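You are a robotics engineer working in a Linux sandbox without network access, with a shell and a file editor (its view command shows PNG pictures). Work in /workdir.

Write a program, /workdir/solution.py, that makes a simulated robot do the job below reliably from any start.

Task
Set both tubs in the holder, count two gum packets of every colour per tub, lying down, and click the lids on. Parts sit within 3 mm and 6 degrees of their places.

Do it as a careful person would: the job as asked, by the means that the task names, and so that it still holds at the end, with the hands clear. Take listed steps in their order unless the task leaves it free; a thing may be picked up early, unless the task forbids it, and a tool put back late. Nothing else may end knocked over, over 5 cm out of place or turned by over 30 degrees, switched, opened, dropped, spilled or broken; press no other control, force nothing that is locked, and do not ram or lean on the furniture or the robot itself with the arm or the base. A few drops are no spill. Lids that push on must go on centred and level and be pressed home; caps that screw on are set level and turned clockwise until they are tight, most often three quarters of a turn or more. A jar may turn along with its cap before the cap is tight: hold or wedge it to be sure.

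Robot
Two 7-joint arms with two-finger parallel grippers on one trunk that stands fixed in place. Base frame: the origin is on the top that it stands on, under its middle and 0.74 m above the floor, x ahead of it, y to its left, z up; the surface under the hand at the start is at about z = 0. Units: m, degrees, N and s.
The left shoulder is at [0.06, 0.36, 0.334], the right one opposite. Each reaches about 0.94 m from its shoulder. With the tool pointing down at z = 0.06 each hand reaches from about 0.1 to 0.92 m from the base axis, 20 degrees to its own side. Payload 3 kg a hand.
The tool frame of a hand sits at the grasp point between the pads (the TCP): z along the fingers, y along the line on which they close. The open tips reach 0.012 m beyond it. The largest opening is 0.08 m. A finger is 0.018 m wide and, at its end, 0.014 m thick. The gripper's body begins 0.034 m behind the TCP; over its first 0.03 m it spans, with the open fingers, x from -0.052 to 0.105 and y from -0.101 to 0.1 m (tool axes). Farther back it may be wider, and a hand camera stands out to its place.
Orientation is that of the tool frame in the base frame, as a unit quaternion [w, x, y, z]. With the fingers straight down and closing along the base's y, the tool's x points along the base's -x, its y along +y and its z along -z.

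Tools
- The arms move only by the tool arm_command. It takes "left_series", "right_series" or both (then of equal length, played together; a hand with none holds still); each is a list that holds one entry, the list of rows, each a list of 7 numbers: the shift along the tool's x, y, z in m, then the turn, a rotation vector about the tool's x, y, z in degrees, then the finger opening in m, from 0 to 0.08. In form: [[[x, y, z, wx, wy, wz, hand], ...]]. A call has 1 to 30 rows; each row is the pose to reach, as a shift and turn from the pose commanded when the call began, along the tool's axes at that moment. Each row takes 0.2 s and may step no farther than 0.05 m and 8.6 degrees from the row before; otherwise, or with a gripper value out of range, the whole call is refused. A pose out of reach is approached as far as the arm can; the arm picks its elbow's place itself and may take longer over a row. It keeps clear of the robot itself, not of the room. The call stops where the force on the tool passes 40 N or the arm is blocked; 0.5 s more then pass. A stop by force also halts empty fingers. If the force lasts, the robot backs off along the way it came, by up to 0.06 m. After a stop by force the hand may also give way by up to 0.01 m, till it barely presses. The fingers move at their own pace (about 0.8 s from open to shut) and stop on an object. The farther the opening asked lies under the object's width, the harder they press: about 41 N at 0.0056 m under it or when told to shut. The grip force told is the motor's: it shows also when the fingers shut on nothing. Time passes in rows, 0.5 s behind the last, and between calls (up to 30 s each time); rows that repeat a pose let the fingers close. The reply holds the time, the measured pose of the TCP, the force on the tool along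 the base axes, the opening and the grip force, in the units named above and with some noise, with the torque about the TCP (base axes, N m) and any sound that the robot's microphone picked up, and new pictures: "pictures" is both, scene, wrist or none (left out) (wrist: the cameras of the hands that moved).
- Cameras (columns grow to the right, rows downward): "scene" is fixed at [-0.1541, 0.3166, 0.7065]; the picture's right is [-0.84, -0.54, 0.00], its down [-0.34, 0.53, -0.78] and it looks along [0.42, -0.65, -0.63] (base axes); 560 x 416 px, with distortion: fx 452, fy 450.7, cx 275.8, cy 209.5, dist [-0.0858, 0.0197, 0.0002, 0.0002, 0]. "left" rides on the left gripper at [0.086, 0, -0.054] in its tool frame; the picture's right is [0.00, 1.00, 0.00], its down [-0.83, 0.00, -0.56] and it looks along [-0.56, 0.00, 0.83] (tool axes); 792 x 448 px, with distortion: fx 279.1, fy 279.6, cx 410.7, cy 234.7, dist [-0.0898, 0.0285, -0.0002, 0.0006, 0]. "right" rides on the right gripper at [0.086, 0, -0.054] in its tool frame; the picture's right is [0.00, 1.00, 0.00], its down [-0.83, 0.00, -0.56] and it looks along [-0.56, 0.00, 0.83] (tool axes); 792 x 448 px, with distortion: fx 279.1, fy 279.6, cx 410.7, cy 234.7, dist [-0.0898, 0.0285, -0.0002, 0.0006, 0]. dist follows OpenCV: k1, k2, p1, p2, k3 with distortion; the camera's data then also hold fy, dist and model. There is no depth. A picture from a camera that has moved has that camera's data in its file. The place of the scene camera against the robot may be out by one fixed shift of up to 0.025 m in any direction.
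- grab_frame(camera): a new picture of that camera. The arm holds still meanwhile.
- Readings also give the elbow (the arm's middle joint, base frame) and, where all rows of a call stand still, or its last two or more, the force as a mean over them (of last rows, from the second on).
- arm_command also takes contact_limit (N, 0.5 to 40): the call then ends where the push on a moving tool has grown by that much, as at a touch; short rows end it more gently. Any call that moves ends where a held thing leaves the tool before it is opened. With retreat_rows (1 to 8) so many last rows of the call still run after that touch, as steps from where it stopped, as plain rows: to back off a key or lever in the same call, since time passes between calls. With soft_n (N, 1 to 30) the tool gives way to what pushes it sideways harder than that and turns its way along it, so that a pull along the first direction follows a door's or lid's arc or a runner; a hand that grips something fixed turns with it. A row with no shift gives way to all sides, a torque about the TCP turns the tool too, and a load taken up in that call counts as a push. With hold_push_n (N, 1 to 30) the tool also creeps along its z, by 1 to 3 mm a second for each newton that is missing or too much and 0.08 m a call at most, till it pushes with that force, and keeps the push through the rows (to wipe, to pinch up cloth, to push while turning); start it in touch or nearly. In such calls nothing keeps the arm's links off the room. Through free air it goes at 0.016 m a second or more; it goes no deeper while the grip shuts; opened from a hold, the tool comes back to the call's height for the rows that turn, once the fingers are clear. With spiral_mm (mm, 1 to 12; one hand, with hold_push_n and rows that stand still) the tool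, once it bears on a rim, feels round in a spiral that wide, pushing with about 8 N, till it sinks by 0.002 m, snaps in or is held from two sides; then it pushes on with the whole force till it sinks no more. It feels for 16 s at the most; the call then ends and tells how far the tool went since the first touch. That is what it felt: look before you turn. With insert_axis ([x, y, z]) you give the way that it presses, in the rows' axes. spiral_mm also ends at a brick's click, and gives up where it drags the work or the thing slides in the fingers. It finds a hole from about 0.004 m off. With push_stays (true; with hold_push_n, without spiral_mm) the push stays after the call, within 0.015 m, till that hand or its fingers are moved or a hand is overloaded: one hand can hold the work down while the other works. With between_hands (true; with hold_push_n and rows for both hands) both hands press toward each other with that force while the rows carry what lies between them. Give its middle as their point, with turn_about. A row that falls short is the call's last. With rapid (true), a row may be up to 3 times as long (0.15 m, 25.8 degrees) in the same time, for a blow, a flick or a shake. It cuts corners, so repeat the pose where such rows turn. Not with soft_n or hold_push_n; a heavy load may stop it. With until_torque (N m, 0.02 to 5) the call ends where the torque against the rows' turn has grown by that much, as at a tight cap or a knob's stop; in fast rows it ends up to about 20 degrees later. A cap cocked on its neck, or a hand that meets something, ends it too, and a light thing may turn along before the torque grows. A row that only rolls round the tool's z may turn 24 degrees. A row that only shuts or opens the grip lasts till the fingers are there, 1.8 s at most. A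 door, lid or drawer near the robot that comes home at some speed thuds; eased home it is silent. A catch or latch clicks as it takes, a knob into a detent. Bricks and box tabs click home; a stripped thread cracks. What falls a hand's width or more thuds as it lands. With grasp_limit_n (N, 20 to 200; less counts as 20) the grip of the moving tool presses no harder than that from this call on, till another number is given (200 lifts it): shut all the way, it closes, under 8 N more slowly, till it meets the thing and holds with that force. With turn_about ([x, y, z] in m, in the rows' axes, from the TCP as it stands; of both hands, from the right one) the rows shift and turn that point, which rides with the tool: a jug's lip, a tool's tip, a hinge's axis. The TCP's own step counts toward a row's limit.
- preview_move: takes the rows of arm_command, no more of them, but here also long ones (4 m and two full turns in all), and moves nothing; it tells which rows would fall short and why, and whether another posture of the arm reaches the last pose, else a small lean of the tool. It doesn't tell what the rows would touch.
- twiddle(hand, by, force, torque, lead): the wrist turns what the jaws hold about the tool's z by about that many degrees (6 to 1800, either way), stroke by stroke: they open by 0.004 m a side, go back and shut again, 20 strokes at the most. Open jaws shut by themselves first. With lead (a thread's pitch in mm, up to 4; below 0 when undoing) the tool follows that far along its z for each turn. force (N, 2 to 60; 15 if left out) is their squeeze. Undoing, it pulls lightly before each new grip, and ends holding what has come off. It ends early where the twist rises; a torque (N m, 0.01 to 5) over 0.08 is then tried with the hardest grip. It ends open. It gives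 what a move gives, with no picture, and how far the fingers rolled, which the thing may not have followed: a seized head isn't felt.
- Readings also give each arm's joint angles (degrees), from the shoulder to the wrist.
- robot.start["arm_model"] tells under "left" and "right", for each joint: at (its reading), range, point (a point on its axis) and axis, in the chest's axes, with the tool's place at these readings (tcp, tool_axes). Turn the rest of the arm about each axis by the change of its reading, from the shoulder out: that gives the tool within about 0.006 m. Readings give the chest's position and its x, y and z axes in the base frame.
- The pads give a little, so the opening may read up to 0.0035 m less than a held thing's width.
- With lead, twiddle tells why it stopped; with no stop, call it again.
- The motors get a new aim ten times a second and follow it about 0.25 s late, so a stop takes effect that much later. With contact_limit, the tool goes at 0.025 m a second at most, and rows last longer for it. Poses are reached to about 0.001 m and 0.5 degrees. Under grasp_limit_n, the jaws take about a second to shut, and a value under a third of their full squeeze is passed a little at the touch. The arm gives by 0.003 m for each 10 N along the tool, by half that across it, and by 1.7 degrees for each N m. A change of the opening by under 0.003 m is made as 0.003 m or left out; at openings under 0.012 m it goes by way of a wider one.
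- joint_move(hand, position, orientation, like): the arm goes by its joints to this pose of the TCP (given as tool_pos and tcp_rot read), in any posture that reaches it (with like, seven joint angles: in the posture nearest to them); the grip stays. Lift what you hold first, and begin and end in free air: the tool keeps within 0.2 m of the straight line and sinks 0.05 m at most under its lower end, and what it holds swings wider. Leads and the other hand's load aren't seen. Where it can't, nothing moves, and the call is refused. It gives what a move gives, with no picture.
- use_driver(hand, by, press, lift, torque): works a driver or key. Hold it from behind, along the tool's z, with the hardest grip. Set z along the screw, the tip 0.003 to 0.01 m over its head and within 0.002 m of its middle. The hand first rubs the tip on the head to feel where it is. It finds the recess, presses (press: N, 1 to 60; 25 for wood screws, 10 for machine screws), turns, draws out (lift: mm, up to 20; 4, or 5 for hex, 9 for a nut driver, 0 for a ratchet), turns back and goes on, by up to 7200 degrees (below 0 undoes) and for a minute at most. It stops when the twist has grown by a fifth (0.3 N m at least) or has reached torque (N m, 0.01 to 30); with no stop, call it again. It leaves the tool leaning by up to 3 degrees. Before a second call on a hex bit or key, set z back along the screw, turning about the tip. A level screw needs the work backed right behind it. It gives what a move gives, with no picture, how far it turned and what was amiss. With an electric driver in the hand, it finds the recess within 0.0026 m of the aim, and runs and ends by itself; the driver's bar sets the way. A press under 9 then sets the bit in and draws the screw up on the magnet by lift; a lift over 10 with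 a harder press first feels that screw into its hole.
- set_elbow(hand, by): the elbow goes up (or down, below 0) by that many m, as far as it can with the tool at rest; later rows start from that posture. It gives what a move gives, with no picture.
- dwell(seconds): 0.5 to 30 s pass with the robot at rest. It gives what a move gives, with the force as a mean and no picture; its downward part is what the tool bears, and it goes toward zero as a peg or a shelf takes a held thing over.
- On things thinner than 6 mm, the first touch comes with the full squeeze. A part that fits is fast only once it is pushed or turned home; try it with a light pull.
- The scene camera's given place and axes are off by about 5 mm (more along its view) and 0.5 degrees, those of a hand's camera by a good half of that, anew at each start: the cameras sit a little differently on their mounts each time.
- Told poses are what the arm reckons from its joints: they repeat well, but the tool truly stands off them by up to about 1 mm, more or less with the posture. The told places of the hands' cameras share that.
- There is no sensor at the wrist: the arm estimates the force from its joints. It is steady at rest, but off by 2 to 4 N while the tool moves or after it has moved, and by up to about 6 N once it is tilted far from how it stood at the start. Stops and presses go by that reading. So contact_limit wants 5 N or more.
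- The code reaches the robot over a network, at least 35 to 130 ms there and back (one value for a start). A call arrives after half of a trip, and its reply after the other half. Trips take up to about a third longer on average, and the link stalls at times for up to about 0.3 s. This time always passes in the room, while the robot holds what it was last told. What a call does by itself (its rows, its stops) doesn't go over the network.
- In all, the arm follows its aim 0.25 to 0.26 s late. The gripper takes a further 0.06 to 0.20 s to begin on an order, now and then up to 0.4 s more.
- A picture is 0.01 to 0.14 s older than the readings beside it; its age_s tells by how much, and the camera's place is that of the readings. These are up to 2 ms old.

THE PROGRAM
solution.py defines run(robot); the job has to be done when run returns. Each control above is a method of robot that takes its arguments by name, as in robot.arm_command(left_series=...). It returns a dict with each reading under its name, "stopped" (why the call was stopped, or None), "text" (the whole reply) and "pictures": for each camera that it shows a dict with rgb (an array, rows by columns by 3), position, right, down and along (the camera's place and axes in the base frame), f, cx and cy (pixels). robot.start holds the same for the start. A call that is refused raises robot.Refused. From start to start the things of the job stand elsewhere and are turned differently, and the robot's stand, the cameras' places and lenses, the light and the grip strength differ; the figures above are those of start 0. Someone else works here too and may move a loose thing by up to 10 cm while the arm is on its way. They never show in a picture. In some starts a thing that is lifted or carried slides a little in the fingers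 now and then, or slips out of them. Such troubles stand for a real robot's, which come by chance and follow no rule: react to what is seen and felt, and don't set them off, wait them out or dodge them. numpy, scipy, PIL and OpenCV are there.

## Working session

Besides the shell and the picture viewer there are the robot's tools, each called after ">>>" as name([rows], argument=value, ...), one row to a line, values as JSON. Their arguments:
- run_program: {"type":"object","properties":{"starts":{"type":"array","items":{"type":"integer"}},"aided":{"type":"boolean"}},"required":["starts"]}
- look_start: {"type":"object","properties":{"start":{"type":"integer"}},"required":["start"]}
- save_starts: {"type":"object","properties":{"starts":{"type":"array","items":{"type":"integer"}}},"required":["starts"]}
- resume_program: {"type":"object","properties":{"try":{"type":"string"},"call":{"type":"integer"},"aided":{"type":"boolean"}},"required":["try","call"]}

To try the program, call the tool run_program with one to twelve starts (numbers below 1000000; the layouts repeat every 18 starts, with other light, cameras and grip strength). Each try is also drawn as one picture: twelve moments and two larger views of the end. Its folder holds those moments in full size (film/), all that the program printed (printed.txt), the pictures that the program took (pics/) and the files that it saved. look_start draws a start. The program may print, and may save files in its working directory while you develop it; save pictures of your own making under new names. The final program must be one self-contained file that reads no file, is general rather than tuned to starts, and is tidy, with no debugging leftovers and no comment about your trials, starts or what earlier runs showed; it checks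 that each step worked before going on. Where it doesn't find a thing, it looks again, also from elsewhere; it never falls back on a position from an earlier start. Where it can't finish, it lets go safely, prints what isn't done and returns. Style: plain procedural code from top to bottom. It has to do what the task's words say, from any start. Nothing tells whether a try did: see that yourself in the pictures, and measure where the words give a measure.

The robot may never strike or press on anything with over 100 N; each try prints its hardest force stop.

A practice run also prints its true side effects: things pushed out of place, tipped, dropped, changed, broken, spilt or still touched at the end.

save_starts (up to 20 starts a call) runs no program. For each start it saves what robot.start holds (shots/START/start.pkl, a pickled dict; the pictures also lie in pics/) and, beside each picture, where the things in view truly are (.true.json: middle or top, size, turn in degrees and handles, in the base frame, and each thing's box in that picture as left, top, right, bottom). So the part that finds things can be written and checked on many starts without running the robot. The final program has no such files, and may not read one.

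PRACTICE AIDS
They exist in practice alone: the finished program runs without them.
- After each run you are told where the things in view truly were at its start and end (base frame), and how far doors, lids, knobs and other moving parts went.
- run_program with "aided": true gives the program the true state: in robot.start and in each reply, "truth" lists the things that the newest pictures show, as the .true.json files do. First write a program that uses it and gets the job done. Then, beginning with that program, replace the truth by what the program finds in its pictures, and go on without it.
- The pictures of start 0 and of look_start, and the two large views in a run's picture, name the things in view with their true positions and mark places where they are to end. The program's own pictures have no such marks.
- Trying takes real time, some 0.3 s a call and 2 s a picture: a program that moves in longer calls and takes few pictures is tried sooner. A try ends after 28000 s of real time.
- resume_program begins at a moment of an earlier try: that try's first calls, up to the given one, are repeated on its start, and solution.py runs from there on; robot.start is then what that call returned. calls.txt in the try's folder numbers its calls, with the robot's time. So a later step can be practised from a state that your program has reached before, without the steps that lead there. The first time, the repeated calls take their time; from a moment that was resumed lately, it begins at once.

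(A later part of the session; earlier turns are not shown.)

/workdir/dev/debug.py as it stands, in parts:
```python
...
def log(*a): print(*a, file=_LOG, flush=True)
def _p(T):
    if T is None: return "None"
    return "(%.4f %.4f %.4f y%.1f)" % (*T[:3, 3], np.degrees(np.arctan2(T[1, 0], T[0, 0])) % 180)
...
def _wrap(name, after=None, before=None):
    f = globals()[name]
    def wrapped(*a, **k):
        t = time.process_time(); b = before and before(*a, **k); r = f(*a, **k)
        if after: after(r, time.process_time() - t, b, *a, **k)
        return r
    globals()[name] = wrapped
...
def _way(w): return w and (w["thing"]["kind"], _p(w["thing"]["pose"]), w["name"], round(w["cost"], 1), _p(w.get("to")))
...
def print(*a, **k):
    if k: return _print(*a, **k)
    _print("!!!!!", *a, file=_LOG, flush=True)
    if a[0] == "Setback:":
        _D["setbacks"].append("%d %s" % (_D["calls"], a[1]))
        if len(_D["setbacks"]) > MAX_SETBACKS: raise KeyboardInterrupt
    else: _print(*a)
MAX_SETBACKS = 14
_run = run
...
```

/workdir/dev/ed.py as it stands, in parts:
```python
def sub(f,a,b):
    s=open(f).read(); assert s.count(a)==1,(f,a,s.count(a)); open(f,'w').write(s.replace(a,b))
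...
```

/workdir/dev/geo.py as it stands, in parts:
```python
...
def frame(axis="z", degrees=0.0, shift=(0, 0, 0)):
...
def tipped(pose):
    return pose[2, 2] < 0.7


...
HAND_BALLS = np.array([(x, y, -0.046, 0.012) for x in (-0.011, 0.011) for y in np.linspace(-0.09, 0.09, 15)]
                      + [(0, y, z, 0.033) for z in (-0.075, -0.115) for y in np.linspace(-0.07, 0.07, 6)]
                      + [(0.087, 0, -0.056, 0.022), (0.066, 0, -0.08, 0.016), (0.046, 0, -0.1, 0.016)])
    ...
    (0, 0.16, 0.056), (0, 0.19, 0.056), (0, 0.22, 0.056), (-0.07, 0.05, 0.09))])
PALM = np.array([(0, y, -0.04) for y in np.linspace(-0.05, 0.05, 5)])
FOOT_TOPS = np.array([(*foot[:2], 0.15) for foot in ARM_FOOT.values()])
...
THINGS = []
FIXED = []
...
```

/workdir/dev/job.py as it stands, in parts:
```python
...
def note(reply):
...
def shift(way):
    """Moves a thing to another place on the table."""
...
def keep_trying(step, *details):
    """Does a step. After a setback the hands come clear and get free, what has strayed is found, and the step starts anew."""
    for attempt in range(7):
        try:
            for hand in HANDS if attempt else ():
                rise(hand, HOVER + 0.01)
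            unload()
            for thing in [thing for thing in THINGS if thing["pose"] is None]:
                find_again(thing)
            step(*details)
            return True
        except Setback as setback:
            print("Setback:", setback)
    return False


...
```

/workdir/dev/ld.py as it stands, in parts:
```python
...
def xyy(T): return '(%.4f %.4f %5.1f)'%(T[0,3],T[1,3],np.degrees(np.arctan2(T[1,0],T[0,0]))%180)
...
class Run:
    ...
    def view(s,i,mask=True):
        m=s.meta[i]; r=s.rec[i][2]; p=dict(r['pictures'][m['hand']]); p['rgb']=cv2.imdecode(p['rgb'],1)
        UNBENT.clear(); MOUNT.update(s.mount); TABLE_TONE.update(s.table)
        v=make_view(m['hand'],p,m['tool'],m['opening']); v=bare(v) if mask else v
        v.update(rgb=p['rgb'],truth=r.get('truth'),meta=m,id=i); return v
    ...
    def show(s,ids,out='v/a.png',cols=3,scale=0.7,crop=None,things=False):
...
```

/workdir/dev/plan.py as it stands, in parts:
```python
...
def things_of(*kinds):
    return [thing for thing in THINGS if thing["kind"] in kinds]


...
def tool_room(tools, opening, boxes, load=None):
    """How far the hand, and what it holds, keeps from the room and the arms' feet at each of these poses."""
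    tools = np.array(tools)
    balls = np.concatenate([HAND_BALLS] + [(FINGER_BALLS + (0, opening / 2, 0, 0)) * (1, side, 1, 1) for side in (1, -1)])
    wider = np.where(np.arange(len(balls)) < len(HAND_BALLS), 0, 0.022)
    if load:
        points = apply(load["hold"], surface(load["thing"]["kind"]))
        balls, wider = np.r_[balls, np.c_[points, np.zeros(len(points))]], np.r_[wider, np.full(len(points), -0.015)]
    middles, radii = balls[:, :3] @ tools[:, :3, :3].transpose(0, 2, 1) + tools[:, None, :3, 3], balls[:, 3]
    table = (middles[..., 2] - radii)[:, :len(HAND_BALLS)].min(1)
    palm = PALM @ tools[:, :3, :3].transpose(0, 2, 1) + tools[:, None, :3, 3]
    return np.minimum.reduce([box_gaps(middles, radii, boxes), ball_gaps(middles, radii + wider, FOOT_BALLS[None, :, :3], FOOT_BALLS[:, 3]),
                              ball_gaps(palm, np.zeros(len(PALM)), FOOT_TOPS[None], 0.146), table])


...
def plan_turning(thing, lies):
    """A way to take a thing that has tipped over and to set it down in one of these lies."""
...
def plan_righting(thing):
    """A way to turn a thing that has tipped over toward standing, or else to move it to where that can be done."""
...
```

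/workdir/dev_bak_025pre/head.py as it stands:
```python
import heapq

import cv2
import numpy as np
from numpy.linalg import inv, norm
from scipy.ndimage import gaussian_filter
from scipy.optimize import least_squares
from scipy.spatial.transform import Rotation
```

```bash
cd /workdir; cat > dev/t70.py <<'E'
exec(open('/workdir/dev/ld.py').read())
R=Run('027_start277')
R.show([238,240,255,257],cols=2,scale=1.0,things=True)
for i in (238,240):
    v=R.view(i); print([t for t in v['truth'] if 'lid' in t['name']])
print(R.rec[241][2]['text'][:900])
print(R.rec[241][1])
E
python3 dev/t70.py; sed -n 150,160p dev/geo.py; sed -n 280,305p dev/see.py
```

```text
[]
[]
t: 724.1
left_tool_pos: [-0.0222, 0.8784, 0.2411]
left_tcp_rot: [-0.04, 0.719, -0.694, 0.025]
left_ft_force: [0.5, -0.6, -1.9]
left_wrist_torque: [0.26, -0.07, -0.12]
left_opening: 0.08
left_gripper_force: 0.1
left_joint angles: [-140.0, 3.4, 39.9, 129.9, 4.4, 47.2, -11.1]
left_elbow: [0.031, 0.4529, 0.6461]
right_tool_pos: [0.4314, -0.3266, 0.0222]
right_tcp_rot: [-0.439, 0.412, 0.763, 0.235]
right_ft_force: [0.1, 0.7, 0.2]
right_wrist_torque: [-0.35, 0.19, -0.08]
right_opening: 0.08
right_gripper_force: 0.1
right_joint angles: [-18.5, 35.3, 6.4, 128.4, 36.4, 70.1, 14.9]
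right_elbow: [0.3001, -0.4312, 0.5442]
right joints allow a turn about the tool's z of: [110.0, -280.0]
chest position: [0.0001, -0.0001, 0.334]
chest axes: [[1.0, 0.0, 0.0], [0.0, 1.0, 0.0], [0.0, 0.0, 1.0]]
stopped in row 8 (right hand): the force on the tool changed by as much as was asked; the commanded pose now lie
{'right_series': [[[-0.00365165293472397, 0.00020767659655415716, 0.002077999745841941, 0.1176426092280899, 0.018919510197629687, -0.12562166763834234, 0.08], [-0.0073033058694479125, 0.0004153531931083976, 0.004155999491683938, 0.23528521845618547, 0.03783902039526232, -0.2512433352766909, 0.08], [-0.010954958804171857, 0.0006230297896625547, 0.006233999237525989, 0.3529278276842783, 0.056758530592899016, -0.3768650029150343, 0.08], [-0.015715324700547928, 0.0006373964266385701, 0.008988760594224932, 0.3529278276842817, 0.05675853059290007, -0.3768650029150364, 0.08], [-0.020475690596923973, 0.0006517630636145577, 0.01174352195092393, 0.3529278276842817, 0.05675853059290007, -0.3768650029150364, 0.08], [-0.02523605649329999, 0.0006661297005904621, 0.014498283307622872, 0.3529278276842817, 0.05675853059290007, -0.3768650029150364, 0.08], [-0.029996422389676033, 0.0006804963375663942, 0.01725304466432176, 0.3529278276842817, 0.05675853059290007, -0.3768650029150364, 0.08], [-0.029996422389676033, 0.0006804963375663942, 0.01725304466432176, 0.3529278276842817, 0.05675853059290007, -0.3768650029150364, 0.08]]], 'contact_limit': 8}
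    "rack": {"size": (0.188, 0.146, 0.014), "look": "wood", "levels": (0.01,), "quantile": 0.5, "band": 0.04, "least": 0.45, "close": 0.45,
             "outlines": [(np.r_[block(0.188, 0.146, 0, 0.008), block(0.188, 0.128, 0, 0.014)], (10, 10, 0))]},
    "holder": {"size": (0.212, 0.086, 0.02), "look": "wood", "levels": (0.012,), "quantile": 0.5, "band": 0.03, "least": 0.45, "close": 0.45,
               "outlines": [(block(0.212, 0.086, 0, 0.02), (10, 10, 0))]},
    "lid": {"size": (0.078, 0.058, 0.016), "look": "red", "levels": (0.014,), "quantile": 0.5, "band": 0.009, "least": 0.48, "close": 0.5, "loose": 0.7,
            "outlines": [(block(0.078, 0.058, 0.0075, 0.015, 0.005), (2, 0, 0)), LABEL], "top": LABEL},
    "tub": {"size": (0.078, 0.058, 0.066), "look": "clear", "levels": (0.005, 0.06), "quantile": 0.35, "window": 0.25, "band": 0.025, "top": MOUTH,
            "least": 0.35, "close": 0.55, "loose": 0.55, "starts": [frame(), frame("z", 90)], "reaches": (14, 8, 4, 2),
            "outlines": [(block(0.078, 0.058, 0.002, 0.066, 0.004), (-30, 0, 0), 2.5)]},
    "floor": {"size": (0.03, 0.03), "look": "clear", "levels": (0,), "quantile": 0.5},
    "clutter": {"size": (0.03, 0.03), "look": "odd", "levels": (0.02,), "quantile": 0.3, "window": 0.4},
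    """The middles of the lumps of space that have the model's look from nearly all sides, the likeliest first."""
    heights, width = np.arange(0.004, 0.11, 0.006), np.median(model["size"])
    charts = [chart_of(views, {**model, "levels": (z,), "quantile": 0.25}, area) for z in heights]
    _, xs, ys, step = charts[0]
    space = np.array([grid(xs, ys, z) for z in heights])
    filled = gaussian_filter(np.array([chart[0] for chart in charts]), width / np.array([0.024, 2.2 * step, 2.2 * step]), mode="constant")
    found = []
    while len(found) < 3 and filled.max() > 0.02:
        found.append(moved(*space[np.unravel_index(filled.argmax(), filled.shape)]))
        filled[norm(space[..., :2] - found[-1][:2, 3], axis=-1) < 1.1 * width] = 0
    return found


def top_shown(views, kind, pose):
    """How well the pictures bear out that the thing's top is where this pose has it. A label that faces down can't show."""
    if "top" not in MODELS[kind]:
        return pose[2, 2]
    if kind == "lid" and pose[2, 2] < -0.5:
        return 0.35
    return fit_outline(views, pose, [MODELS[kind]["top"]], (1,) * 6, (4, 2))[1] + 0.05 * pose[2, 2]


def fit_any_way(views, kind, middle):
    """The thing of this kind that is at about this place, however it lies; None if there is none."""
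    outline = MODELS[kind]["outlines"][:1]
    centre = moved(*outline[0][0].mean(0))
```

View /workdir/v/a.png

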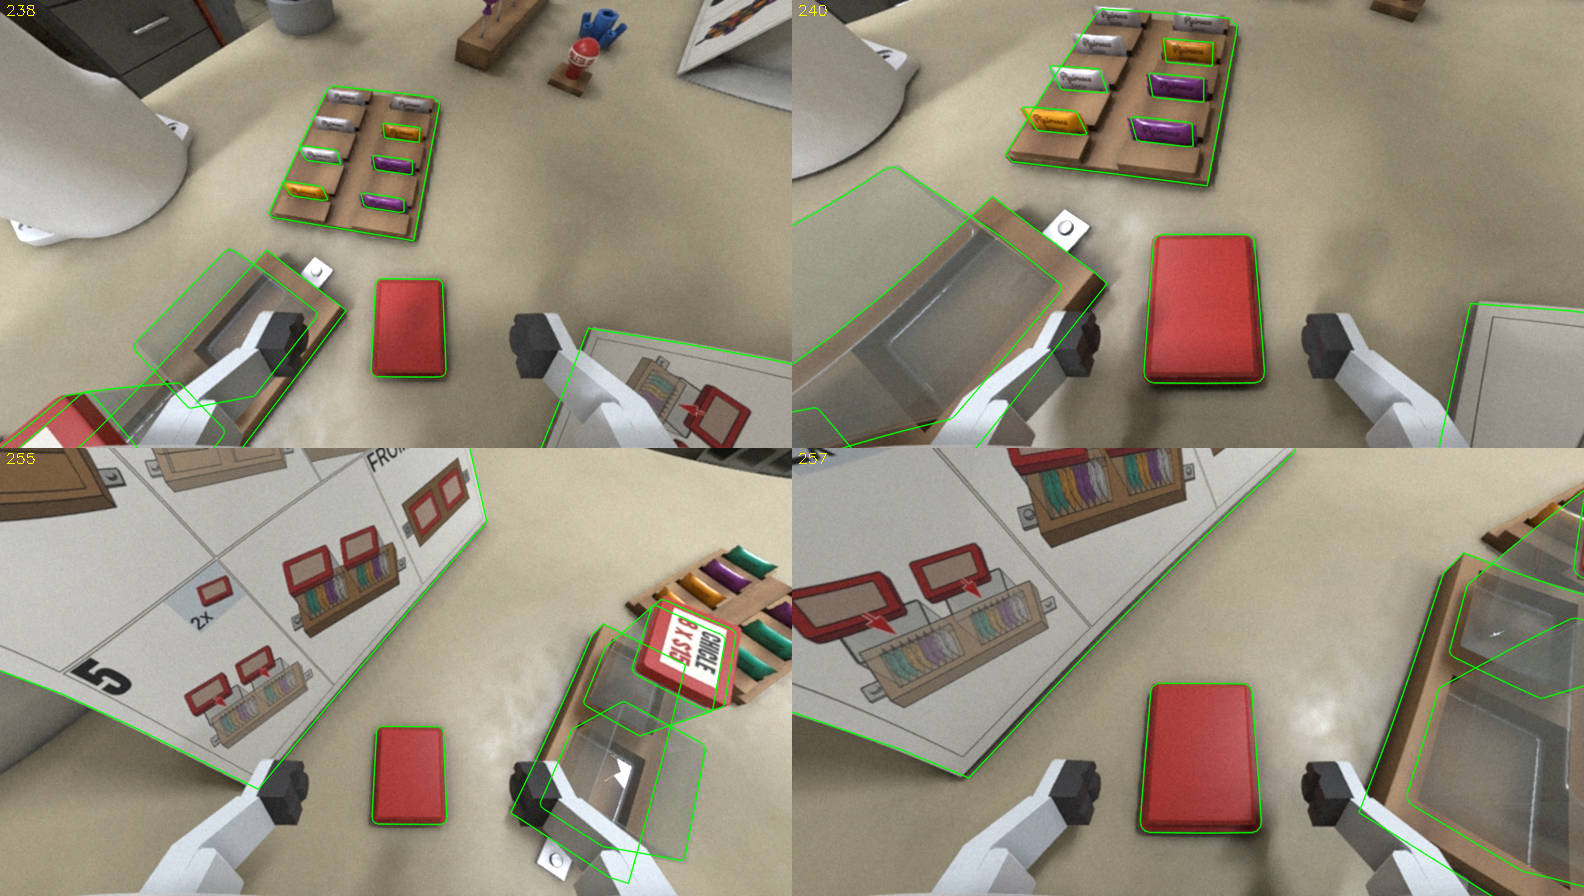

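```bash
cd /workdir; grep -h "^== come_down ('lid'\|take<shift.*STOP" runs/022_start181/log.txt | cut -c1-130; grep -h "touch_down" runs/02[5-7]*/log.txt | grep STOP | cut -c1-110 | head -20
```

```text
== come_down ('lid', '(0.4103 0.3768 0.0000 y54.8)', ('left', (0.02, 40, 0, 0, 0, 0.0), 0), np.float64(1.9), '(0.4433 0.3768 0.000
== come_down ('lid', '(0.4427 0.3766 0.0000 y54.5)', ('left', (0.08, 0, -10, 0, 0, 0.0), 0), np.float64(1.9), 'None')
== come_down ('lid', '(0.4120 0.0634 0.0155 y71.6)', ('left', (0.012, 180, 240), 0), np.float64(7.4), '(0.4553 0.0447 0.0366 y135.
171 t426 take<shift arm_c l [0.4213, 0.0895, 0.0254] F [2.2, 2.8, 3.4] op 0.08 [-44, 60, 55, 139, 28, 25, 50]  STOP stopped in row
== come_down ('lid', '(0.4126 0.0634 0.0155 y71.7)', ('left', (0.012, 180, 195), 0), np.float64(0.5), '(0.4500 0.1500 0.0160 y90.0
178 t457 take<shift arm_c l [0.4216, 0.0883, 0.0189] F [-0.4, 0.8, 2.9] op 0.08 [5, 28, 27, 143, 16, 13, 86]  STOP stopped in row 
== come_down ('lid', '(0.4125 0.0630 0.0155 y72.0)', ('left', (0.012, 0, 165), 0), np.float64(0.7), '(0.4500 0.1500 0.0160 y90.0)'
184 t490 take<shift arm_c l [0.4197, 0.0876, 0.0187] F [-0.1, 1.0, 3.0] op 0.08 [4, 28, 28, 143, 16, 13, -94]  STOP stopped in row
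== come_down ('lid', '(0.4111 0.0615 0.0155 y71.5)', ('right', (0.012, 180, 240), 0), np.float64(4.8), '(0.4553 0.0447 0.0366 y135
194 t514 take<shift arm_c r [0.4196, 0.0896, 0.0244] F [0.4, -3.7, -1.8] op 0.08 [55, 85, 6, 29, -19, 126, -18]  STOP stopped in r
== come_down ('lid', '(0.4103 0.0639 0.0155 y71.5)', ('right', (0.012, 0, 165), 0), np.float64(0.3), '(0.4500 0.1500 0.0160 y90.0)
200 t546 take<shift arm_c r [0.4194, 0.0896, 0.0178] F [0.3, -1.9, 1.8] op 0.08 [42, 42, 10, 105, -11, 51, -193]  STOP stopped in 
== come_down ('lid', '(0.4103 0.0638 0.0155 y71.7)', ('right', (0.012, 180, 195), 0), np.float64(0.3), '(0.4500 0.1500 0.0160 y90.
206 t578 take<shift arm_c r [0.4186, 0.0895, 0.0176] F [0.2, -2.0, 1.8] op 0.08 [44, 42, 8, 105, -10, 50, -14]  STOP stopped in ro
== come_down ('lid', '(0.4102 0.0641 0.0155 y72.2)', ('right', (0.012, 180, 210), 0), np.float64(0.4), '(0.4500 0.1500 0.0160 y90.
211 t605 take<shift arm_c r [0.4192, 0.0895, 0.0184] F [-0.4, -1.7, 1.9] op 0.08 [45, 50, 10, 90, -14, 72, -11]  STOP stopped in r
== come_down ('lid', '(0.4102 0.0640 0.0155 y71.9)', ('left', (0.012, 180, 210), 0), np.float64(4.1), '(0.4500 0.1500 0.0160 y90.0
222 t644 take<shift arm_c l [0.4213, 0.0891, 0.0198] F [0.5, 1.9, 3.7] op 0.08 [-14, 35, 42, 142, 36, 16, 61]  STOP stopped in row
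== come_down ('lid', '(0.4126 0.0632 0.0155 y71.8)', ('left', (0.012, 180, 225), 0), np.float64(5.7), '(0.4500 0.1500 0.0160 y90.0
229 t669 take<shift arm_c l [0.4217, 0.0894, 0.0193] F [0.9, 2.9, 3.5] op 0.08 [-41, 56, 55, 143, 5, 15, 73]  STOP stopped in row 
== come_down ('lid', '(0.4127 0.0636 0.0155 y71.8)', ('right', (0.012, 180, 225), 0), np.float64(1.9), '(0.5500 0.2500 0.0160 y0.0
239 t719 take<shift arm_c r [0.419, 0.0896, 0.0181] F [-1.6, -3.0, 2.0] op 0.08 [53, 61, 3, 70, -12, 94, -14]  STOP stopped in row
== come_down ('lid', '(0.4046 -0.0791 0.0000 y74.0)', ('right', (0.02, 100, 0, 0, 0, 0.0), 0), np.float64(0.2), '(0.4376 -0.0791 0
== come_down ('lid', '(0.4361 -0.0782 0.0000 y56.1)', ('right', (0.08, 180, 0, 0, 0.01, 0.0), 0), np.float64(3.8), 'None')
== come_down ('lid', '(0.5083 -0.0242 0.0000 y71.4)', ('right', (0.02, 300, 0, 0, 0, 0.0), 0), np.float64(0.2), '(0.4798 -0.0077 0
== come_down ('lid', '(0.4814 -0.0096 0.0000 y71.4)', ('right', (0.08, 0, -10, 0, -0.01, 0.0), 0), np.float64(6.3), 'None')
169 t445 touch_down<shift arm_c r [0.4513, -0.2674, 0.0703] F [1.1, 0.6, 1.1] op 0.0204 [5, 11, 7, 155, -5, 15
473 t817 touch_down<shift arm_c l [0.4114, 0.3767, 0.0272] F [-0.4, 0.3, 3.5] op 0.0197 [-6, 16, 1, 162, -11, 
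510 t884 touch_down<shift arm_c l [0.4073, -0.0799, 0.0273] F [-0.7, 1.7, 1.9] op 0.0203 [42, 34, 8, 123, -12,
353 t629 touch_down<shift arm_c r [0.3293, 0.2697, 0.0199] F [0.9, -0.5, 1.1] op 0.0598 [39, 56, 32, 90, -39, 
517 t873 touch_down<shift arm_c l [0.4059, 0.1118, 0.0271] F [-1.0, 1.0, 1.6] op 0.0197 [25, 22, 7, 148, -15, 
294 t526 touch_down<shift arm_c l [0.2744, -0.2955, 0.0201] F [-1.0, 0.2, 0.2] op 0.0598 [62, 51, 12, 90, -14,
499 t876 touch_down<shift arm_c r [0.1425, 0.0701, 0.0291] F [0.4, 1.5, 1.3] op 0.0201 [44, 26, 29, 145, 9, 16
364 t705 touch_down<shift arm_c l [0.2433, -0.181, 0.0204] F [0.4, 1.2, -0.2] op 0.0601 [60, 36, 10, 120, -14,
498 t933 touch_down<shift arm_c r [0.6229, -0.7154, 0.0283] F [0.4, -0.5, -0.5] op 0.02 [-56, 51, 24, 94, -6, 
509 t954 touch_down<shift arm_c r [0.6189, -0.7698, 0.0265] F [1.1, 1.1, 0.0] op 0.02 [-53, 52, 20, 90, -23, 4
520 t974 touch_down<shift arm_c r [0.587, -0.7697, 0.0268] F [0.6, -0.1, -0.4] op 0.0202 [-40, 46, 2, 98, -3, 
297 t540 touch_down<shift arm_c l [0.3285, -0.3407, 0.0204] F [0.0, 0.1, 1.4] op 0.06 [64, 62, 7, 69, -8, 50, 
328 t581 touch_down<shift arm_c l [0.2927, -0.3898, 0.0207] F [-0.3, 0.8, 4.1] op 0.0598 [61, 74, 25, 48, -28,
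392 t698 touch_down<shift arm_c r [0.2248, 0.1585, 0.02] F [1.4, 1.6, -0.2] op 0.0598 [56, 34, 14, 125, -20, 2
575 t1012 touch_down<shift arm_c r [0.2395, 0.1959, 0.0201] F [0.6, 2.0, 1.1] op 0.0598 [52, 39, 19, 116, -26,
339 t619 touch_down<shift arm_c r [0.1862, 0.1917, 0.0206] F [-0.4, -0.4, 0.5] op 0.06 [55, 38, 20, 120, -28, 
434 t781 touch_down<shift arm_c r [0.1699, 0.1333, 0.0206] F [-0.7, -0.4, -0.3] op 0.06 [56, 31, 18, 133, -28,
469 t838 touch_down<shift arm_c r [0.1968, 0.1266, 0.0203] F [0.6, -0.5, 0.4] op 0.06 [65, 29, 8, 134, -12, 18
552 t977 touch_down<shift arm_c r [0.1498, 0.1336, 0.0207] F [0.3, -0.6, 0.5] op 0.06 [53, 32, 22, 133, -34, 2
361 t645 touch_down<shift arm_c r [0.343, 0.2706, 0.0202] F [0.6, 0.4, 2.3] op 0.0598 [40, 57, 32, 88, -38, 46
```

```bash
cd /workdir; python3 -c "
from PIL import Image
import glob
for f in sorted(glob.glob('runs/027_start277/film/*.png'))[:3]: print(f, Image.open(f).size)
ims=[Image.open(f) for f in sorted(glob.glob('runs/027_start277/film/*.png'))[5:11]]
w,h=ims[0].size
M=Image.new('RGB',(w*3,h*2))
for i,im in enumerate(ims): M.paste(im,(i%3*w,i//3*h))
M.save('v/a.png'); print(M.size)
"
```

```text
runs/027_start277/film/00_0s.png (640, 400)
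runs/027_start277/film/01_25s.png (640, 400)
runs/027_start277/film/02_74s.png (640, 400)
(1920, 800)
```

View /workdir/v/a.png

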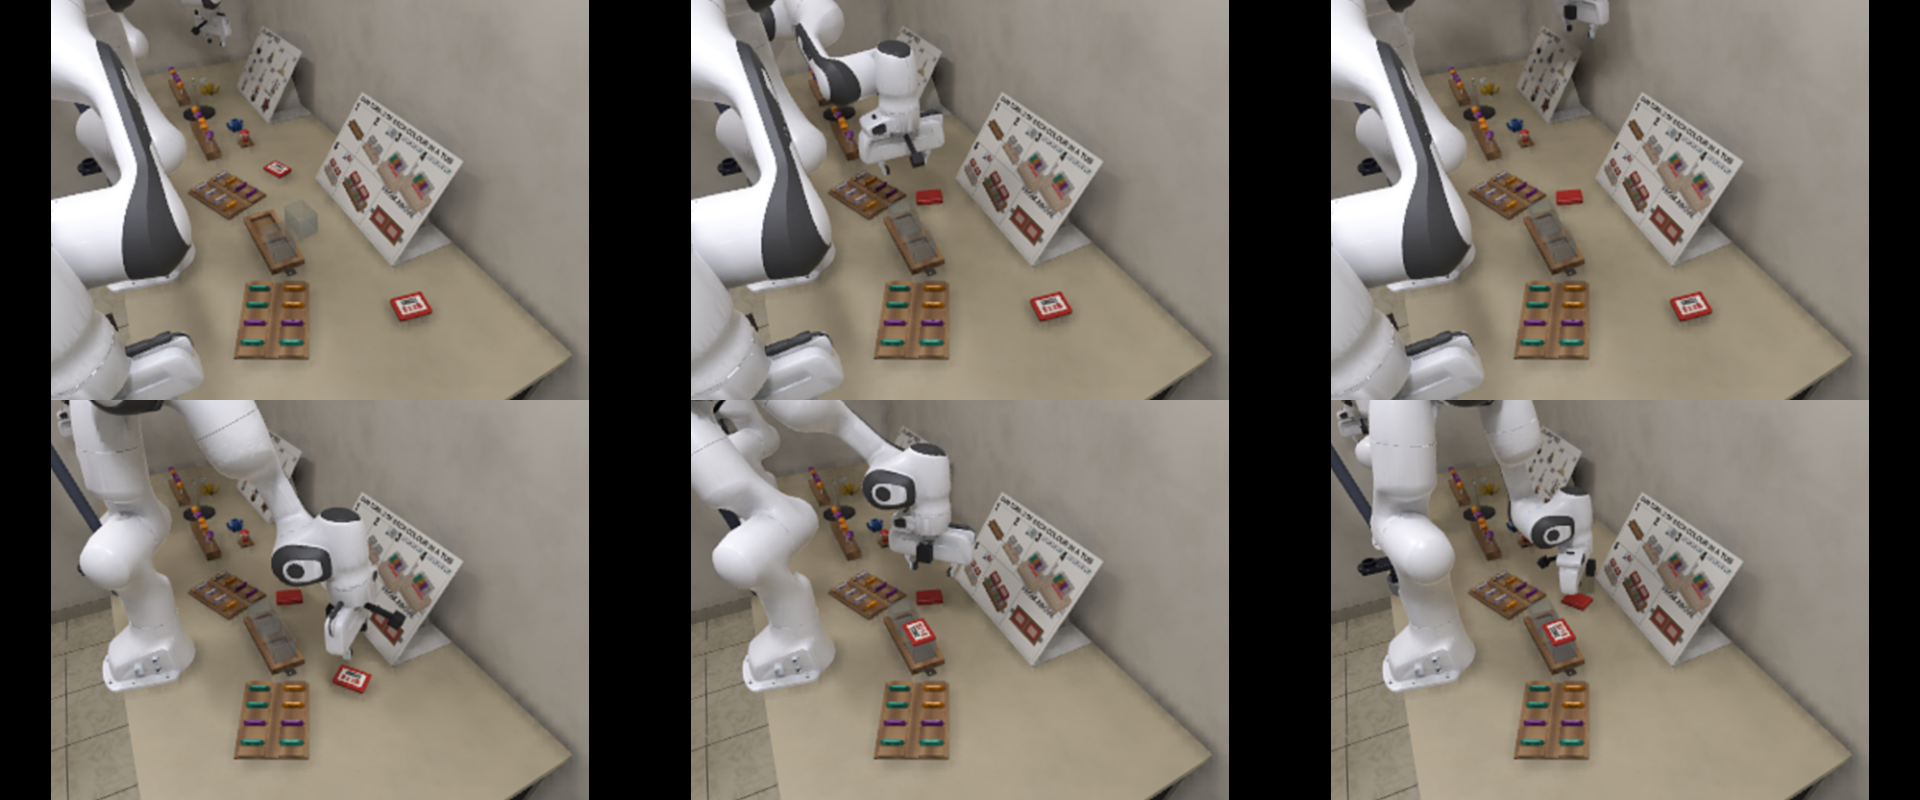

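```bash
cd /workdir; cat dev/drop2.py; cat dev/ed.py; cat dev/head.py; sed -n 1,98p dev/geo.py
```

```text
# test harness: lets tubs and lids fall on the way; no packets are packed
_bring = bring_over; _D["n"] = {"tub": 0, "lid": 0}; MAX_SETBACKS = 24
def missing(tub): return []
def bring_over(hand, goal):
    arm = ARMS[hand]; load = arm["load"]; kind = load["thing"]["kind"]
    rng = np.random.default_rng(int(abs(arm["tool"][1, 3]) * 1e6) + _D["calls"])
    if kind == DROPPED and goal["touches"] and _D["n"][kind] < 6 and rng.uniform() < 0.85:
        _D["n"][kind] += 1
        here = arm["aim"]; pose = _bring(hand, goal); there = arm["aim"]
        way = (here - there)[:2, 3]; way /= max(norm(way), 1e-6)
        back = rng.choice([0, rng.uniform(0.01, 0.06), rng.uniform(0.04, 0.16), rng.uniform(0.04, 0.16)])
        speed = min(back, 0.1) * 0.3
        start = moved(*way * (back + 2.5 * speed), back * 0.1) @ there @ frame("z", rng.normal() * back * 150)
        if tool_room(between(there, start, 8), 0.08, obstacles(), load).min() > 0.004 and np.isfinite(best_posture(hand, [there, start], obstacles())[1]):
            glide(hand, start, rest=2)
            rows = [[*(difference(arm["aim"], moved(*-way * speed * k) @ start) / (1000, 1000, 1000, 1, 1, 1)).tolist(), 0.066] for k in range(1, 5)]
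            log("== DROP", kind, "back %.3f" % back)
            arm["load"] = None
            note(LINK["robot"].arm_command(**{hand + "_series": [rows]})); arm["aim"] = arm["tool"]
            glide(hand, opening=0, rest=3); arm["load"] = load
            log("     lies", [(t["centre"], t["yaw"], t.get("tilt")) for t in LINK["reply"]["truth"] if t["name"].endswith(kind)])
            check_load(hand)
    return _bring(hand, goal)
_wrap("find_again", lambda r, dt, b, t: log("== found", t["kind"], _p(t["pose"]), "tilt %.0f" % np.degrees(np.arccos(min(t["pose"][2, 2], 1))), "%.2f" % t.get("sure"), _true(t["kind"], t["pose"]), "%.0fs" % dt))
DROPPED = "lid" if int(time.time() * 1000) % 4 == 0 else "tub"
def sub(f,a,b):
    s=open(f).read(); assert s.count(a)==1,(f,a,s.count(a)); open(f,'w').write(s.replace(a,b))
def cut(f,a,b,new):
    s=open(f).read(); i=s.index(a); j=s.index(b,i) if b else len(s); open(f,'w').write(s[:i]+new+s[j:])
P='dev/plan.py'; J='dev/job.py'; G='dev/geo.py'; S='dev/see.py'; D='dev/debug.py'
import heapq
import re

import cv2
import numpy as np
from numpy.linalg import inv, norm
from scipy.ndimage import gaussian_filter
from scipy.optimize import least_squares
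from scipy.spatial.transform import Rotation


# ---------------------------------------------------------------- poses and shapes

def frame(axis="z", degrees=0.0, shift=(0, 0, 0)):
    angle = np.radians(np.asarray(degrees, float))
    pose = np.zeros(angle.shape + (4, 4)) + np.eye(4)
    i, j = {"x": (1, 2), "y": (2, 0), "z": (0, 1)}[axis]
    pose[..., i, i] = pose[..., j, j] = np.cos(angle)
    pose[..., j, i] = np.sin(angle)
    pose[..., i, j] = -np.sin(angle)
    pose[..., :3, 3] = shift
    return pose


def moved(x=0.0, y=0.0, z=0.0):
    return frame(shift=(x, y, z))


def down(z, turn=0.0, pitch=0.0, roll=0.0, x=0.0, y=0.0):
    """A tool pose with the fingers pointing down, or leaning from there by pitch and roll."""
    return frame("z", turn, (x, y, z)) @ frame("y", 180 + pitch) @ frame("x", roll)


def apply(pose, points):
    return np.asarray(points) @ pose[:3, :3].T + pose[:3, 3]


def nudge(change):
    """A change of pose, given as a shift in mm and a rotation vector in degrees."""
    pose = moved(*np.asarray(change[:3]) / 1000)
    pose[:3, :3] = cv2.Rodrigues(np.radians(np.asarray(change[3:], float)))[0]
    return pose


def difference(start, end):
    """The nudge that leads from one pose to the other."""
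    change = inv(start) @ end
    return np.r_[change[:3, 3] * 1000, Rotation.from_matrix(change[:3, :3]).as_rotvec(degrees=True)]


def between(start, end, count):
    return [start @ nudge(difference(start, end) * k / count) for k in range(1, count + 1)]


def apart(a, b):
    return float(np.linalg.norm((a - b)[:2, 3]))


def levelled(pose, z=0.0):
    return frame("z", np.degrees(np.arctan2(pose[1, 0], pose[0, 0])), (*pose[:2, 3], z))


def tipped(pose):
    return pose[2, 2] < 0.7


def turned_like(pose, other):
    """All the things look the same after half a turn: the one of the two poses that is nearer to the other."""
    return pose if pose[:3, 0] @ other[:3, 0] >= 0 else pose @ frame("z", 180)


def block(length, width, low, high, corner=0.0):
    turn = np.radians((0, 30, 60, 90) if corner else (0,))
    arc = np.c_[length / 2 - corner + corner * np.cos(turn), width / 2 - corner + corner * np.sin(turn)]
    return np.array([(x * i, y * j, z) for x, y in arc for i in (1, -1) for j in (1, -1) for z in {low, high}])


def corners(box):
    pose, half = box
    return apply(pose, block(2 * half[0], 2 * half[1], -half[2], half[2]))


# ---------------------------------------------------------------- the robot's build

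HANDS = ("right", "left")
OTHER = {"left": "right", "right": "left"}
ARM_FOOT = {"left": np.array([0.06, 0.36, 0.001]), "right": np.array([0.06, -0.36, 0.001])}
LINK_A = (0, 0, 0, 0.0825, -0.0825, 0, 0.088)
LINK_D = (0.333, 0, 0.316, 0, 0.384, 0, 0)
LINK_TWIST = (0, -90, 90, 90, -90, 90, 90)
WRIST_TO_TCP = 0.207
JOINT_SIGN = {"left": np.array([-1, 1, -1, -1, -1, -1, -1]), "right": np.array([1, 1, 1, -1, 1, -1, 1])}
JOINT_ZERO = {"left": np.array([0, 0, 0, 0, 0, 180, -45]), "right": np.array([0, 0, 0, 0, 0, 180, 45])}
JOINT_LOW = np.array([-164, -99, -164, 6, -164, -33, -209])
JOINT_HIGH = np.array([164, 99, 164, 174, 164, 179, 119])
PARKED = np.array([-150.0, 4, 50, 130, 3, 47, -10])

# Balls that cover the robot: (link,) middle, radius. Those of the elbow and of the feet include the room that is needed round them.
ARM_BALLS = np.array([
    (1, 0, -0.06, 0, 0.065), (1, 0, -0.02, -0.07, 0.06), (1, 0, 0, -0.12, 0.06), (1, 0, 0, -0.16, 0.06),
    (2, 0, 0, 0.06, 0.065), (2, 0, -0.07, 0.03, 0.06), (2, 0, -0.15, 0, 0.06),
    (3, 0, 0, -0.08, 0.06), (3, 0.04, 0.03, -0.03, 0.06), (3, 0.0825, 0.055, 0, 0.06),
    (4, 0, 0, 0.055, 0.09), (4, -0.04, 0.04, 0.03, 0.06), (4, -0.0825, 0.09, 0, 0.06),
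    (5, 0, 0, -0.23, 0.06), (5, 0, 0.04, -0.17, 0.05), (5, 0, 0.07, -0.11, 0.04), (5, 0, 0.08, -0.055, 0.045), (5, 0, 0.075, 0, 0.055),
    (6, 0, 0, 0, 0.055), (6, 0.045, 0, 0, 0.05), (6, 0.088, 0.035, 0, 0.05), (6, 0.088, -0.02, 0, 0.05), (7, 0, 0, 0.075, 0.047),
    (8, 0, -0.07, -0.09, 0.03), (8, 0, 0, -0.09, 0.03), (8, 0, 0.07, -0.09, 0.03), (8, 0.087, 0, -0.056, 0.02)])
UPPER_ARM, FOREARM = slice(0, 7), slice(15, None)
```

```bash
cd /workdir; sed -n 109,149p dev/geo.py; sed -n 160,192p dev/geo.py; cat dev/kin1.py
```

```text
              (frame("y", -11.7, (-0.088, 0.01, 0.55)), np.array([0.025, 0.025, 0.45]))]
FOOT_BOXES = [(moved(foot[0] + x, foot[1], z), half) for foot in ARM_FOOT.values()
              for x, z, half in ((-0.04, 0.02, (0.113, 0.09, 0.02)), (0, 0.17, (0.06, 0.06, 0.17)))]
CAMERA = (0.086, 0, -0.054)
OPEN_PAD = np.array([(x, y, z) for x in (-9.45, 9.45) for y in (41, 48.93) for z in (-4.85, 9.1)]) / 1000
FINGER_PROFILE = ((0, 0.0105), (0.011, 0.0105), (0.027, -0.036), (0.002, -0.036), (0, -0.006))


# ---------------------------------------------------------------- the things of the job
# A thing's frame lies under its middle, with x along its length.

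ROW = ("green", "green", "orange", "orange", "purple", "purple", "white", "white")
FLAT = tuple("flat " + colour for colour in ROW)
PACKETS = ROW + FLAT
POCKETS = (moved(0.052, 0, 0.008), moved(-0.052, 0, 0.008))
HOLDER_TABS = np.array([0.134, 0.012, 0.02])
SLOTS = [frame("z", 90, (x, y, 0.0085)) for x in (-0.069, -0.023, 0.023, 0.069) for y in (-0.039, 0.039)]
PACKET_LIFT = 0.013
# The order in which the packets go in, and the strokes along the tub (mm) with which each pushes the others into the row.
FILLING = [ROW[k] for k in (0, 1, 2, 7, 6, 5, 3, 4)]
STROKES = ((3.5,), (-7, 8.3), (-7, 8.3), (-7, 8.3, -8.3), (5.5, -8.3), (5.5, -8.3), (5.5, -8.3, 5.3), (-5.5,))
# How much higher (mm) each is let go: low, so that it stays on its edge, but with the fingers clear of the rim and of the row.
RELEASES = (-2.5, 0, 0, 0, 0, 0, 2, 2)
SWING = 0.35
LID_ON_TUB = moved(z=0.0585)
CARD_FACE = np.array([(x, y, z) for x, z in ((-0.06, 0.001), (0.087, 0.266)) for y in (0.21, -0.21)])
CARD_FOOT = np.r_[CARD_FACE[:2], CARD_FACE[:2] + (0.196, 0, 0)]
PACKET = np.r_[block(0.04, 0.001, 0.001, 0.02), block(0.032, 0.005, 0.002, 0.019), block(0.025, 0.0076, 0.004, 0.017)]
LABEL = (block(0.0585, 0.0387, 0.016, 0.016), (-2, 0, 0))
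MOUTH = (block(0.073, 0.053, 0.066, 0.066, 0.003), (15, 15, 0))
CLUTTER_HEIGHT = 0.16
WORK_AREA = (-0.04, 0.72, -1.05, 1.15)
# The table stands in a corner. The arms keep this side of the wall on their left, hardly farther out than they are parked.
SIDE_WALL = (moved(0, 1.29, 0.5), np.array([2, 0.3, 1]))

# look, levels, quantile, window, band: how a thing shows on a chart of the table. outlines: its shapes, each with the
# step in colour from outside to inside. top: the outline that tells its top. least, close, loose: how well it has to fit.
MODELS = {
    "card": {"size": (0.12, 0.42, 0.266), "look": "card", "levels": (0.005,), "quantile": 0.3, "band": 0.04, "least": 0.48,
             "sides": 3, "yaws": np.arange(-12, 12.1, 2), "starts": [moved(y=y) for y in (0, 0.05, -0.05, 0.1, -0.1)],
             "reaches": (14, 8, 4, 2), "outlines": [(CARD_FACE, (-6, -6, 3))]},
    "clutter": {"size": (0.03, 0.03), "look": "odd", "levels": (0.02,), "quantile": 0.3, "window": 0.4},
    **{lie + colour: {"size": size, "look": colour, "levels": levels, "quantile": 0.3, "band": 0.004,
                      "least": 0.35, "close": 0.28, "loose": 0.52, "outlines": [(shape, edge)]}
       for colour, edge in (("green", (-2, 0, 0)), ("orange", (0, 2, 0)), ("purple", (0, -2.5, 0)), ("white", (-4, -6, 0)))
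       for lie, size, levels, shape in (("", (0.046, 0.008, 0.021), (0.004, 0.017), PACKET),
                                        ("flat ", (0.046, 0.021, 0.008), (0.004,), PACKET[:, [0, 2, 1]] + (0, -0.0105, 0.004)))},
}
ON_TABLE = (30, 30, 0, 0, 0, 20)
ANY_WAY = (20, 20, 20, 15, 15, 15)
SIDEWAYS = (0, 1, 0, 0, 0, 1)
ATTITUDES = [frame("z", yaw) @ frame(axis, tilt) for axis, tilts in (("x", (0, 30, 60, 90)), ("y", (30, 60, 90)))
             for tilt in tilts for yaw in range(0, 360 if tilt % 90 else 180, 30)]
# The ways in which a thing is set down, each a turn farther from standing. A lid that is let go aslant falls the right way up.
LIES = {"tub": (frame(), frame("y", 90), frame("x", 90), frame("y", 180)), "lid": (frame(), frame("y", 70), frame("y", 180))}
SURVEYS = ((0.36, 22), (0.3, 35), (0.42, 10))
# Shifts (mm, along and across) at which a tub is tried in its pocket.
POCKET_TRIES = sorted(((along, across) for along in (0, 2.5, -2.5, 5, -5) for across in (0, 1.5, -1.5)), key=lambda mm: np.hypot(mm[0], 3 * mm[1]))
HOVER = 0.14
READY = 0.034
SLID = ("lid", "rack")
# What each kind of thing may come to lie on when it falls.
BEDS = {"lid": ("rack", "holder", "tub"), **dict.fromkeys(ROW + ("tub",), ("rack", "holder"))}
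EASY, HARD = 15, 25

# What the program has found out so far.
LINK = {"clicked": False}
ARMS = {hand: {"order": 0.08, "load": None, "refused": [], "barred": [], "offset": np.eye(4)} for hand in HANDS}
MOUNT = {}
UNBENT = {}
TABLE_TONE = {}
THINGS = []
FIXED = []
TABLE = {"area": WORK_AREA, "beyond": []}


# ---------------------------------------------------------------- the arms' joints

def link_step(k, angle):
    return frame("x", LINK_TWIST[k], (LINK_A[k], 0, 0)) @ frame("z", angle, (0, 0, LINK_D[k]))


def flange_to_tool(hand):
    return frame("z", 180 - JOINT_ZERO[hand][6], (0, 0, WRIST_TO_TCP))


def link_frames(hand, joints):
    angles = np.atleast_2d(joints) * JOINT_SIGN[hand] + JOINT_ZERO[hand]
    frames = [np.broadcast_to(moved(*ARM_FOOT[hand]), (len(angles), 4, 4))]
    for k in range(7):
        frames.append(frames[-1] @ link_step(k, angles[:, k]))
    frames.append(frames[-1] @ flange_to_tool(hand))
    return frames


def postures(hand, tool, rolls=None):
    """All joint angles that give this tool pose, for a sweep of the last joint."""
    rolls = np.arange(-204.0, 115, 3) if rolls is None else np.atleast_1d(rolls)
    q7 = np.repeat(rolls, 2) * JOINT_SIGN[hand][6] + JOINT_ZERO[hand][6]
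    wrist = tool @ np.linalg.inv(flange_to_tool(hand)) @ np.linalg.inv(link_step(6, q7))
    back = ARM_FOOT[hand] + (0, 0, LINK_D[0]) - wrist[:, :3, 3]
    back = np.einsum("nji,nj->ni", wrist[:, :3, :3], back)
    upper, fore, offset = LINK_D[2], LINK_D[4], LINK_A[3]
    a, b = np.hypot(upper, offset), np.hypot(fore, offset)
    with np.errstate(invalid="ignore"):
        inner = np.arccos((a * a + b * b - (back ** 2).sum(1)) / (2 * a * b))
        q4 = inner - np.pi - np.arctan2(offset, upper) - np.arctan2(offset, fore)
        along = -fore - upper * np.cos(q4) + offset * np.sin(q4)
        across = offset - offset * np.cos(q4) - upper * np.sin(q4)
        spread = np.arccos(along / np.hypot(back[:, 0], back[:, 1]))
    q6 = np.arctan2(back[:, 0], back[:, 1]) + spread * np.tile([1, -1], len(rolls))
    q5 = np.arctan2(back[:, 2] * across, (back[:, 0] * np.cos(q6) - back[:, 1] * np.sin(q6)) * across)
    ok = np.isfinite(q5)
    q4, q5, q6 = np.degrees([q4[ok], q5[ok], q6[ok]])
    R = wrist[ok, :3, :3] @ (link_step(3, q4) @ link_step(4, q5) @ link_step(5, q6))[:, :3, :3].transpose(0, 2, 1)
    found = []
    for s in (1, -1):
        q1, q2, q3 = np.degrees([np.arctan2(s * R[:, 1, 2], s * R[:, 0, 2]), s * np.arccos(np.clip(R[:, 2, 2], -1, 1)),
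                                 np.arctan2(s * R[:, 2, 1], -s * R[:, 2, 0])])
        found.append(np.stack([q1, q2, q3, q4, q5, q6, q7[ok]], 1))
    joints = (np.concatenate(found) - JOINT_ZERO[hand]) * JOINT_SIGN[hand]
    middle = (JOINT_LOW + JOINT_HIGH) / 2
    joints = (joints - middle + 180) % 360 - 180 + middle
    return joints[((joints > JOINT_LOW) & (joints < JOINT_HIGH)).all(1)]
```

```bash
cd /workdir; cp -r dev dev_bak_027 2>/dev/null; python3 - <<'E'
exec(open('dev/ed.py').read())
sub(G,"PALM = np.array(","HEEL = (-0.052, 0, -0.046, 1)\nPALM = np.array(")
sub(P,"    table = (middles[..., 2] - radii)[:, :len(HAND_BALLS)].min(1)\n","    table = np.minimum((middles[..., 2] - radii)[:, :len(HAND_BALLS)].min(1), tools[:, 2] @ HEEL)\n")
sub(J,"for attempt in range(7):","for attempt in range(12):")
sub(D,"MAX_SETBACKS = 14","MAX_SETBACKS = 24")
E
cat > dev/drop3.py <<'E'

# test harness: turns the lids upside down first; no packets are packed
if int(time.time() * 1000) % 3 == 0:
    def missing(tub): return []
    _close = close_tub
    def close_tub():
        for lid in things_of("lid"):
            if not lid.get("flipped"):
                lid["flipped"] = True
                way = plan_turning(lid, [frame("y", 112)])
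                log("== FLIP", _way(way))
                if way: shift(way)
        return _close()
    _wrap("find_again", lambda r, dt, b, t: log("== found", t["kind"], _p(t["pose"]), "tilt %.0f" % np.degrees(np.arccos(min(t["pose"][2, 2], 1))), "%.2f" % t.get("sure"), "%.0fs" % dt))
E
cat > dev/t71.py <<'E'
exec(open('/workdir/dev/ld.py').read())
R=Run('027_start277'); m=R.meta[238]
FIXED[:]=m['fixed']; THINGS[:]=[{'kind':t['kind'],'pose':t['pose']} for t in m['things'] if t['pose'] is not None]
note(R.rec[238][2])
lid=[t for t in things_of('lid') if tipped(t['pose'])][0]
t=time.time(); w=plan_righting(lid); print(w['name'],w['cost'],w['slide'],w['to'],time.time()-t)
lid['pose']=frame('z',40,(0.42,-0.1,0))
t=time.time(); w=plan_turning(lid,[frame('y',112)]); print(w and (w['name'],w['cost'],w['slide'],w['to']),time.time()-t)
lid['pose']=frame('z',40,(0.42,-0.1,0.016))@frame('y',180)
t=time.time(); w=plan_righting(lid); print(w['name'],w['cost'],w['slide'],w['to'],time.time()-t)
E
OMP_NUM_THREADS=1 python3 dev/t71.py
```

```text
Traceback (most recent call last):
  File "/workdir/dev/t71.py", line 6, in <module>
    t=time.time(); w=plan_righting(lid); print(w['name'],w['cost'],w['slide'],w['to'],time.time()-t)
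                                               ~^^^^^^^^
TypeError: 'NoneType' object is not subscriptable
```

```bash
cd /workdir; cat > dev/t71.py <<'E'
exec(open('/workdir/dev/ld.py').read())
R=Run('027_start277'); m=R.meta[238]
FIXED[:]=m['fixed']; THINGS[:]=[{'kind':t['kind'],'pose':t['pose']} for t in m['things'] if t['pose'] is not None]
note(R.rec[238][2])
lid=[t for t in things_of('lid') if tipped(t['pose'])][0]
def sh(w,t): print(w and (w['name'],round(w['cost'],1),w['slide'],xyy(w['to']),(lid['pose']@w['grip']['tool'])[2,2].round(2),(w['to']@w['grip']['tool'])[2,2].round(2)),round(time.time()-t,1))
p0=lid['pose']
for ang in (70,75,80):
  for pose in (p0,frame('z',40,(0.42,-0.1,0.016))@frame('y',180),frame('z',100,(0.42,-0.1,0.016))@frame('y',180),frame('z',0,(0.42,-0.1,0.016))@frame('y',180)):
    lid['pose']=pose
    t=time.time(); w=plan_turning(lid,[frame('y',ang)]); print(ang,end=' '); sh(w,t)
lid['pose']=frame('z',40,(0.42,-0.1,0))
for ang in (112,105):
  t=time.time(); w=plan_turning(lid,[frame('y',ang)]); sh(w,t)
E
OMP_NUM_THREADS=1 python3 dev/t71.py
```

```text
70 None 1.3
70 None 1.3
70 None 1.3
70 None 1.6
75 None 1.3
75 None 1.4
75 None 1.2
75 None 1.7
80 (('right', (0.012, 180, 225), 0), np.float64(2.6), False, '(0.4500 -0.2579  90.0)', np.float64(-0.71), np.float64(0.82)) 0.9
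80 (('left', (0.012, 180, 225), 0), np.float64(3.6), False, '(0.4000 -0.1079  90.0)', np.float64(-0.71), np.float64(0.82)) 1.2
80 None 1.3
80 (('right', (0.012, 0, 225), 0), np.float64(2.5), False, '(0.4000 -0.1079  90.0)', np.float64(-0.71), np.float64(-0.57)) 1.4
None 1.2
None 1.3
```

```bash
cd /workdir; python3 - <<'E'
exec(open('dev/ed.py').read())
sub(G,'frame("y", 70)','frame("y", 80)')
sub('dev/drop3.py','[frame("y", 112)]','[frame("y", a) for a in (108, 104, 101)]')
E
cat >> dev/t71.py <<'E'
print('--')
for yaw in (0,40,90,130):
  for xy in ((0.42,-0.1),(0.5,-0.76),(0.3,0.2)):
    lid['pose']=frame('z',yaw,(*xy,0)); t=time.time(); w=plan_turning(lid,[frame('y',a) for a in (108,104,101)]); sh(w,t)
    lid['pose']=frame('z',yaw,(*xy,0.016))@frame('y',180); t=time.time(); w=plan_righting(lid); print('     right:',end=' '); sh(w,t)
E
OMP_NUM_THREADS=1 python3 dev/t71.py | sed -n '/--/,$p' | sed 's/np.float64//g'
```

```text
Still running in the background as job /tmp/bash_jobs.1000/acd185fdbb58 (pid 15951).
```

```bash
cat /tmp/bash_jobs.1000/acd185fdbb58/stdout /tmp/bash_jobs.1000/acd185fdbb58/stderr
```

```text
--
None 5.2
     right: (('right', (0.012, 0, 225), 0), (2.5), False, '(0.4000 -0.1079  90.0)', (-0.71), (-0.57)) 2.8
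None 3.7
     right: (('right', (0.012, 180, 225), 0), (4.0), False, '(0.5056 -0.7056 135.0)', (-0.71), (0.82)) 2.2
None 2.5
     right: None 167.6
None 3.9
     right: (('left', (0.012, 180, 225), 0), (3.6), False, '(0.4000 -0.1079  90.0)', (-0.71), (0.82)) 2.2
None 3.9
     right: (('right', (0.012, 180, 225), 0), (1.9), False, '(0.5056 -0.7056 135.0)', (-0.71), (0.82)) 2.2
None 2.6
     right: None 169.4
None 3.8
     right: (('right', (0.02, 260, 0, 0, 0, 0.0), 0), (0.1), np.True_, '(0.4530 -0.1000  90.0)', (-1.0), (-1.0)) 9.2
None 3.7
     right: (('right', (0.012, 180, 225), 0), (1.5), False, '(0.5056 -0.7056 135.0)', (-0.71), (0.82)) 2.1
None 2.6
     right: None 163.2
None 4.2
     right: (('right', (0.012, 180, 225), 0), (1.6), False, '(0.4000 -0.1079  90.0)', (-0.71), (0.82)) 2.3
None 3.5
     right: (('right', (0.012, 180, 225), 0), (1.3), False, '(0.5056 -0.7056 135.0)', (-0.71), (0.82)) 2.1
None 2.4
     right: None 143.0
```

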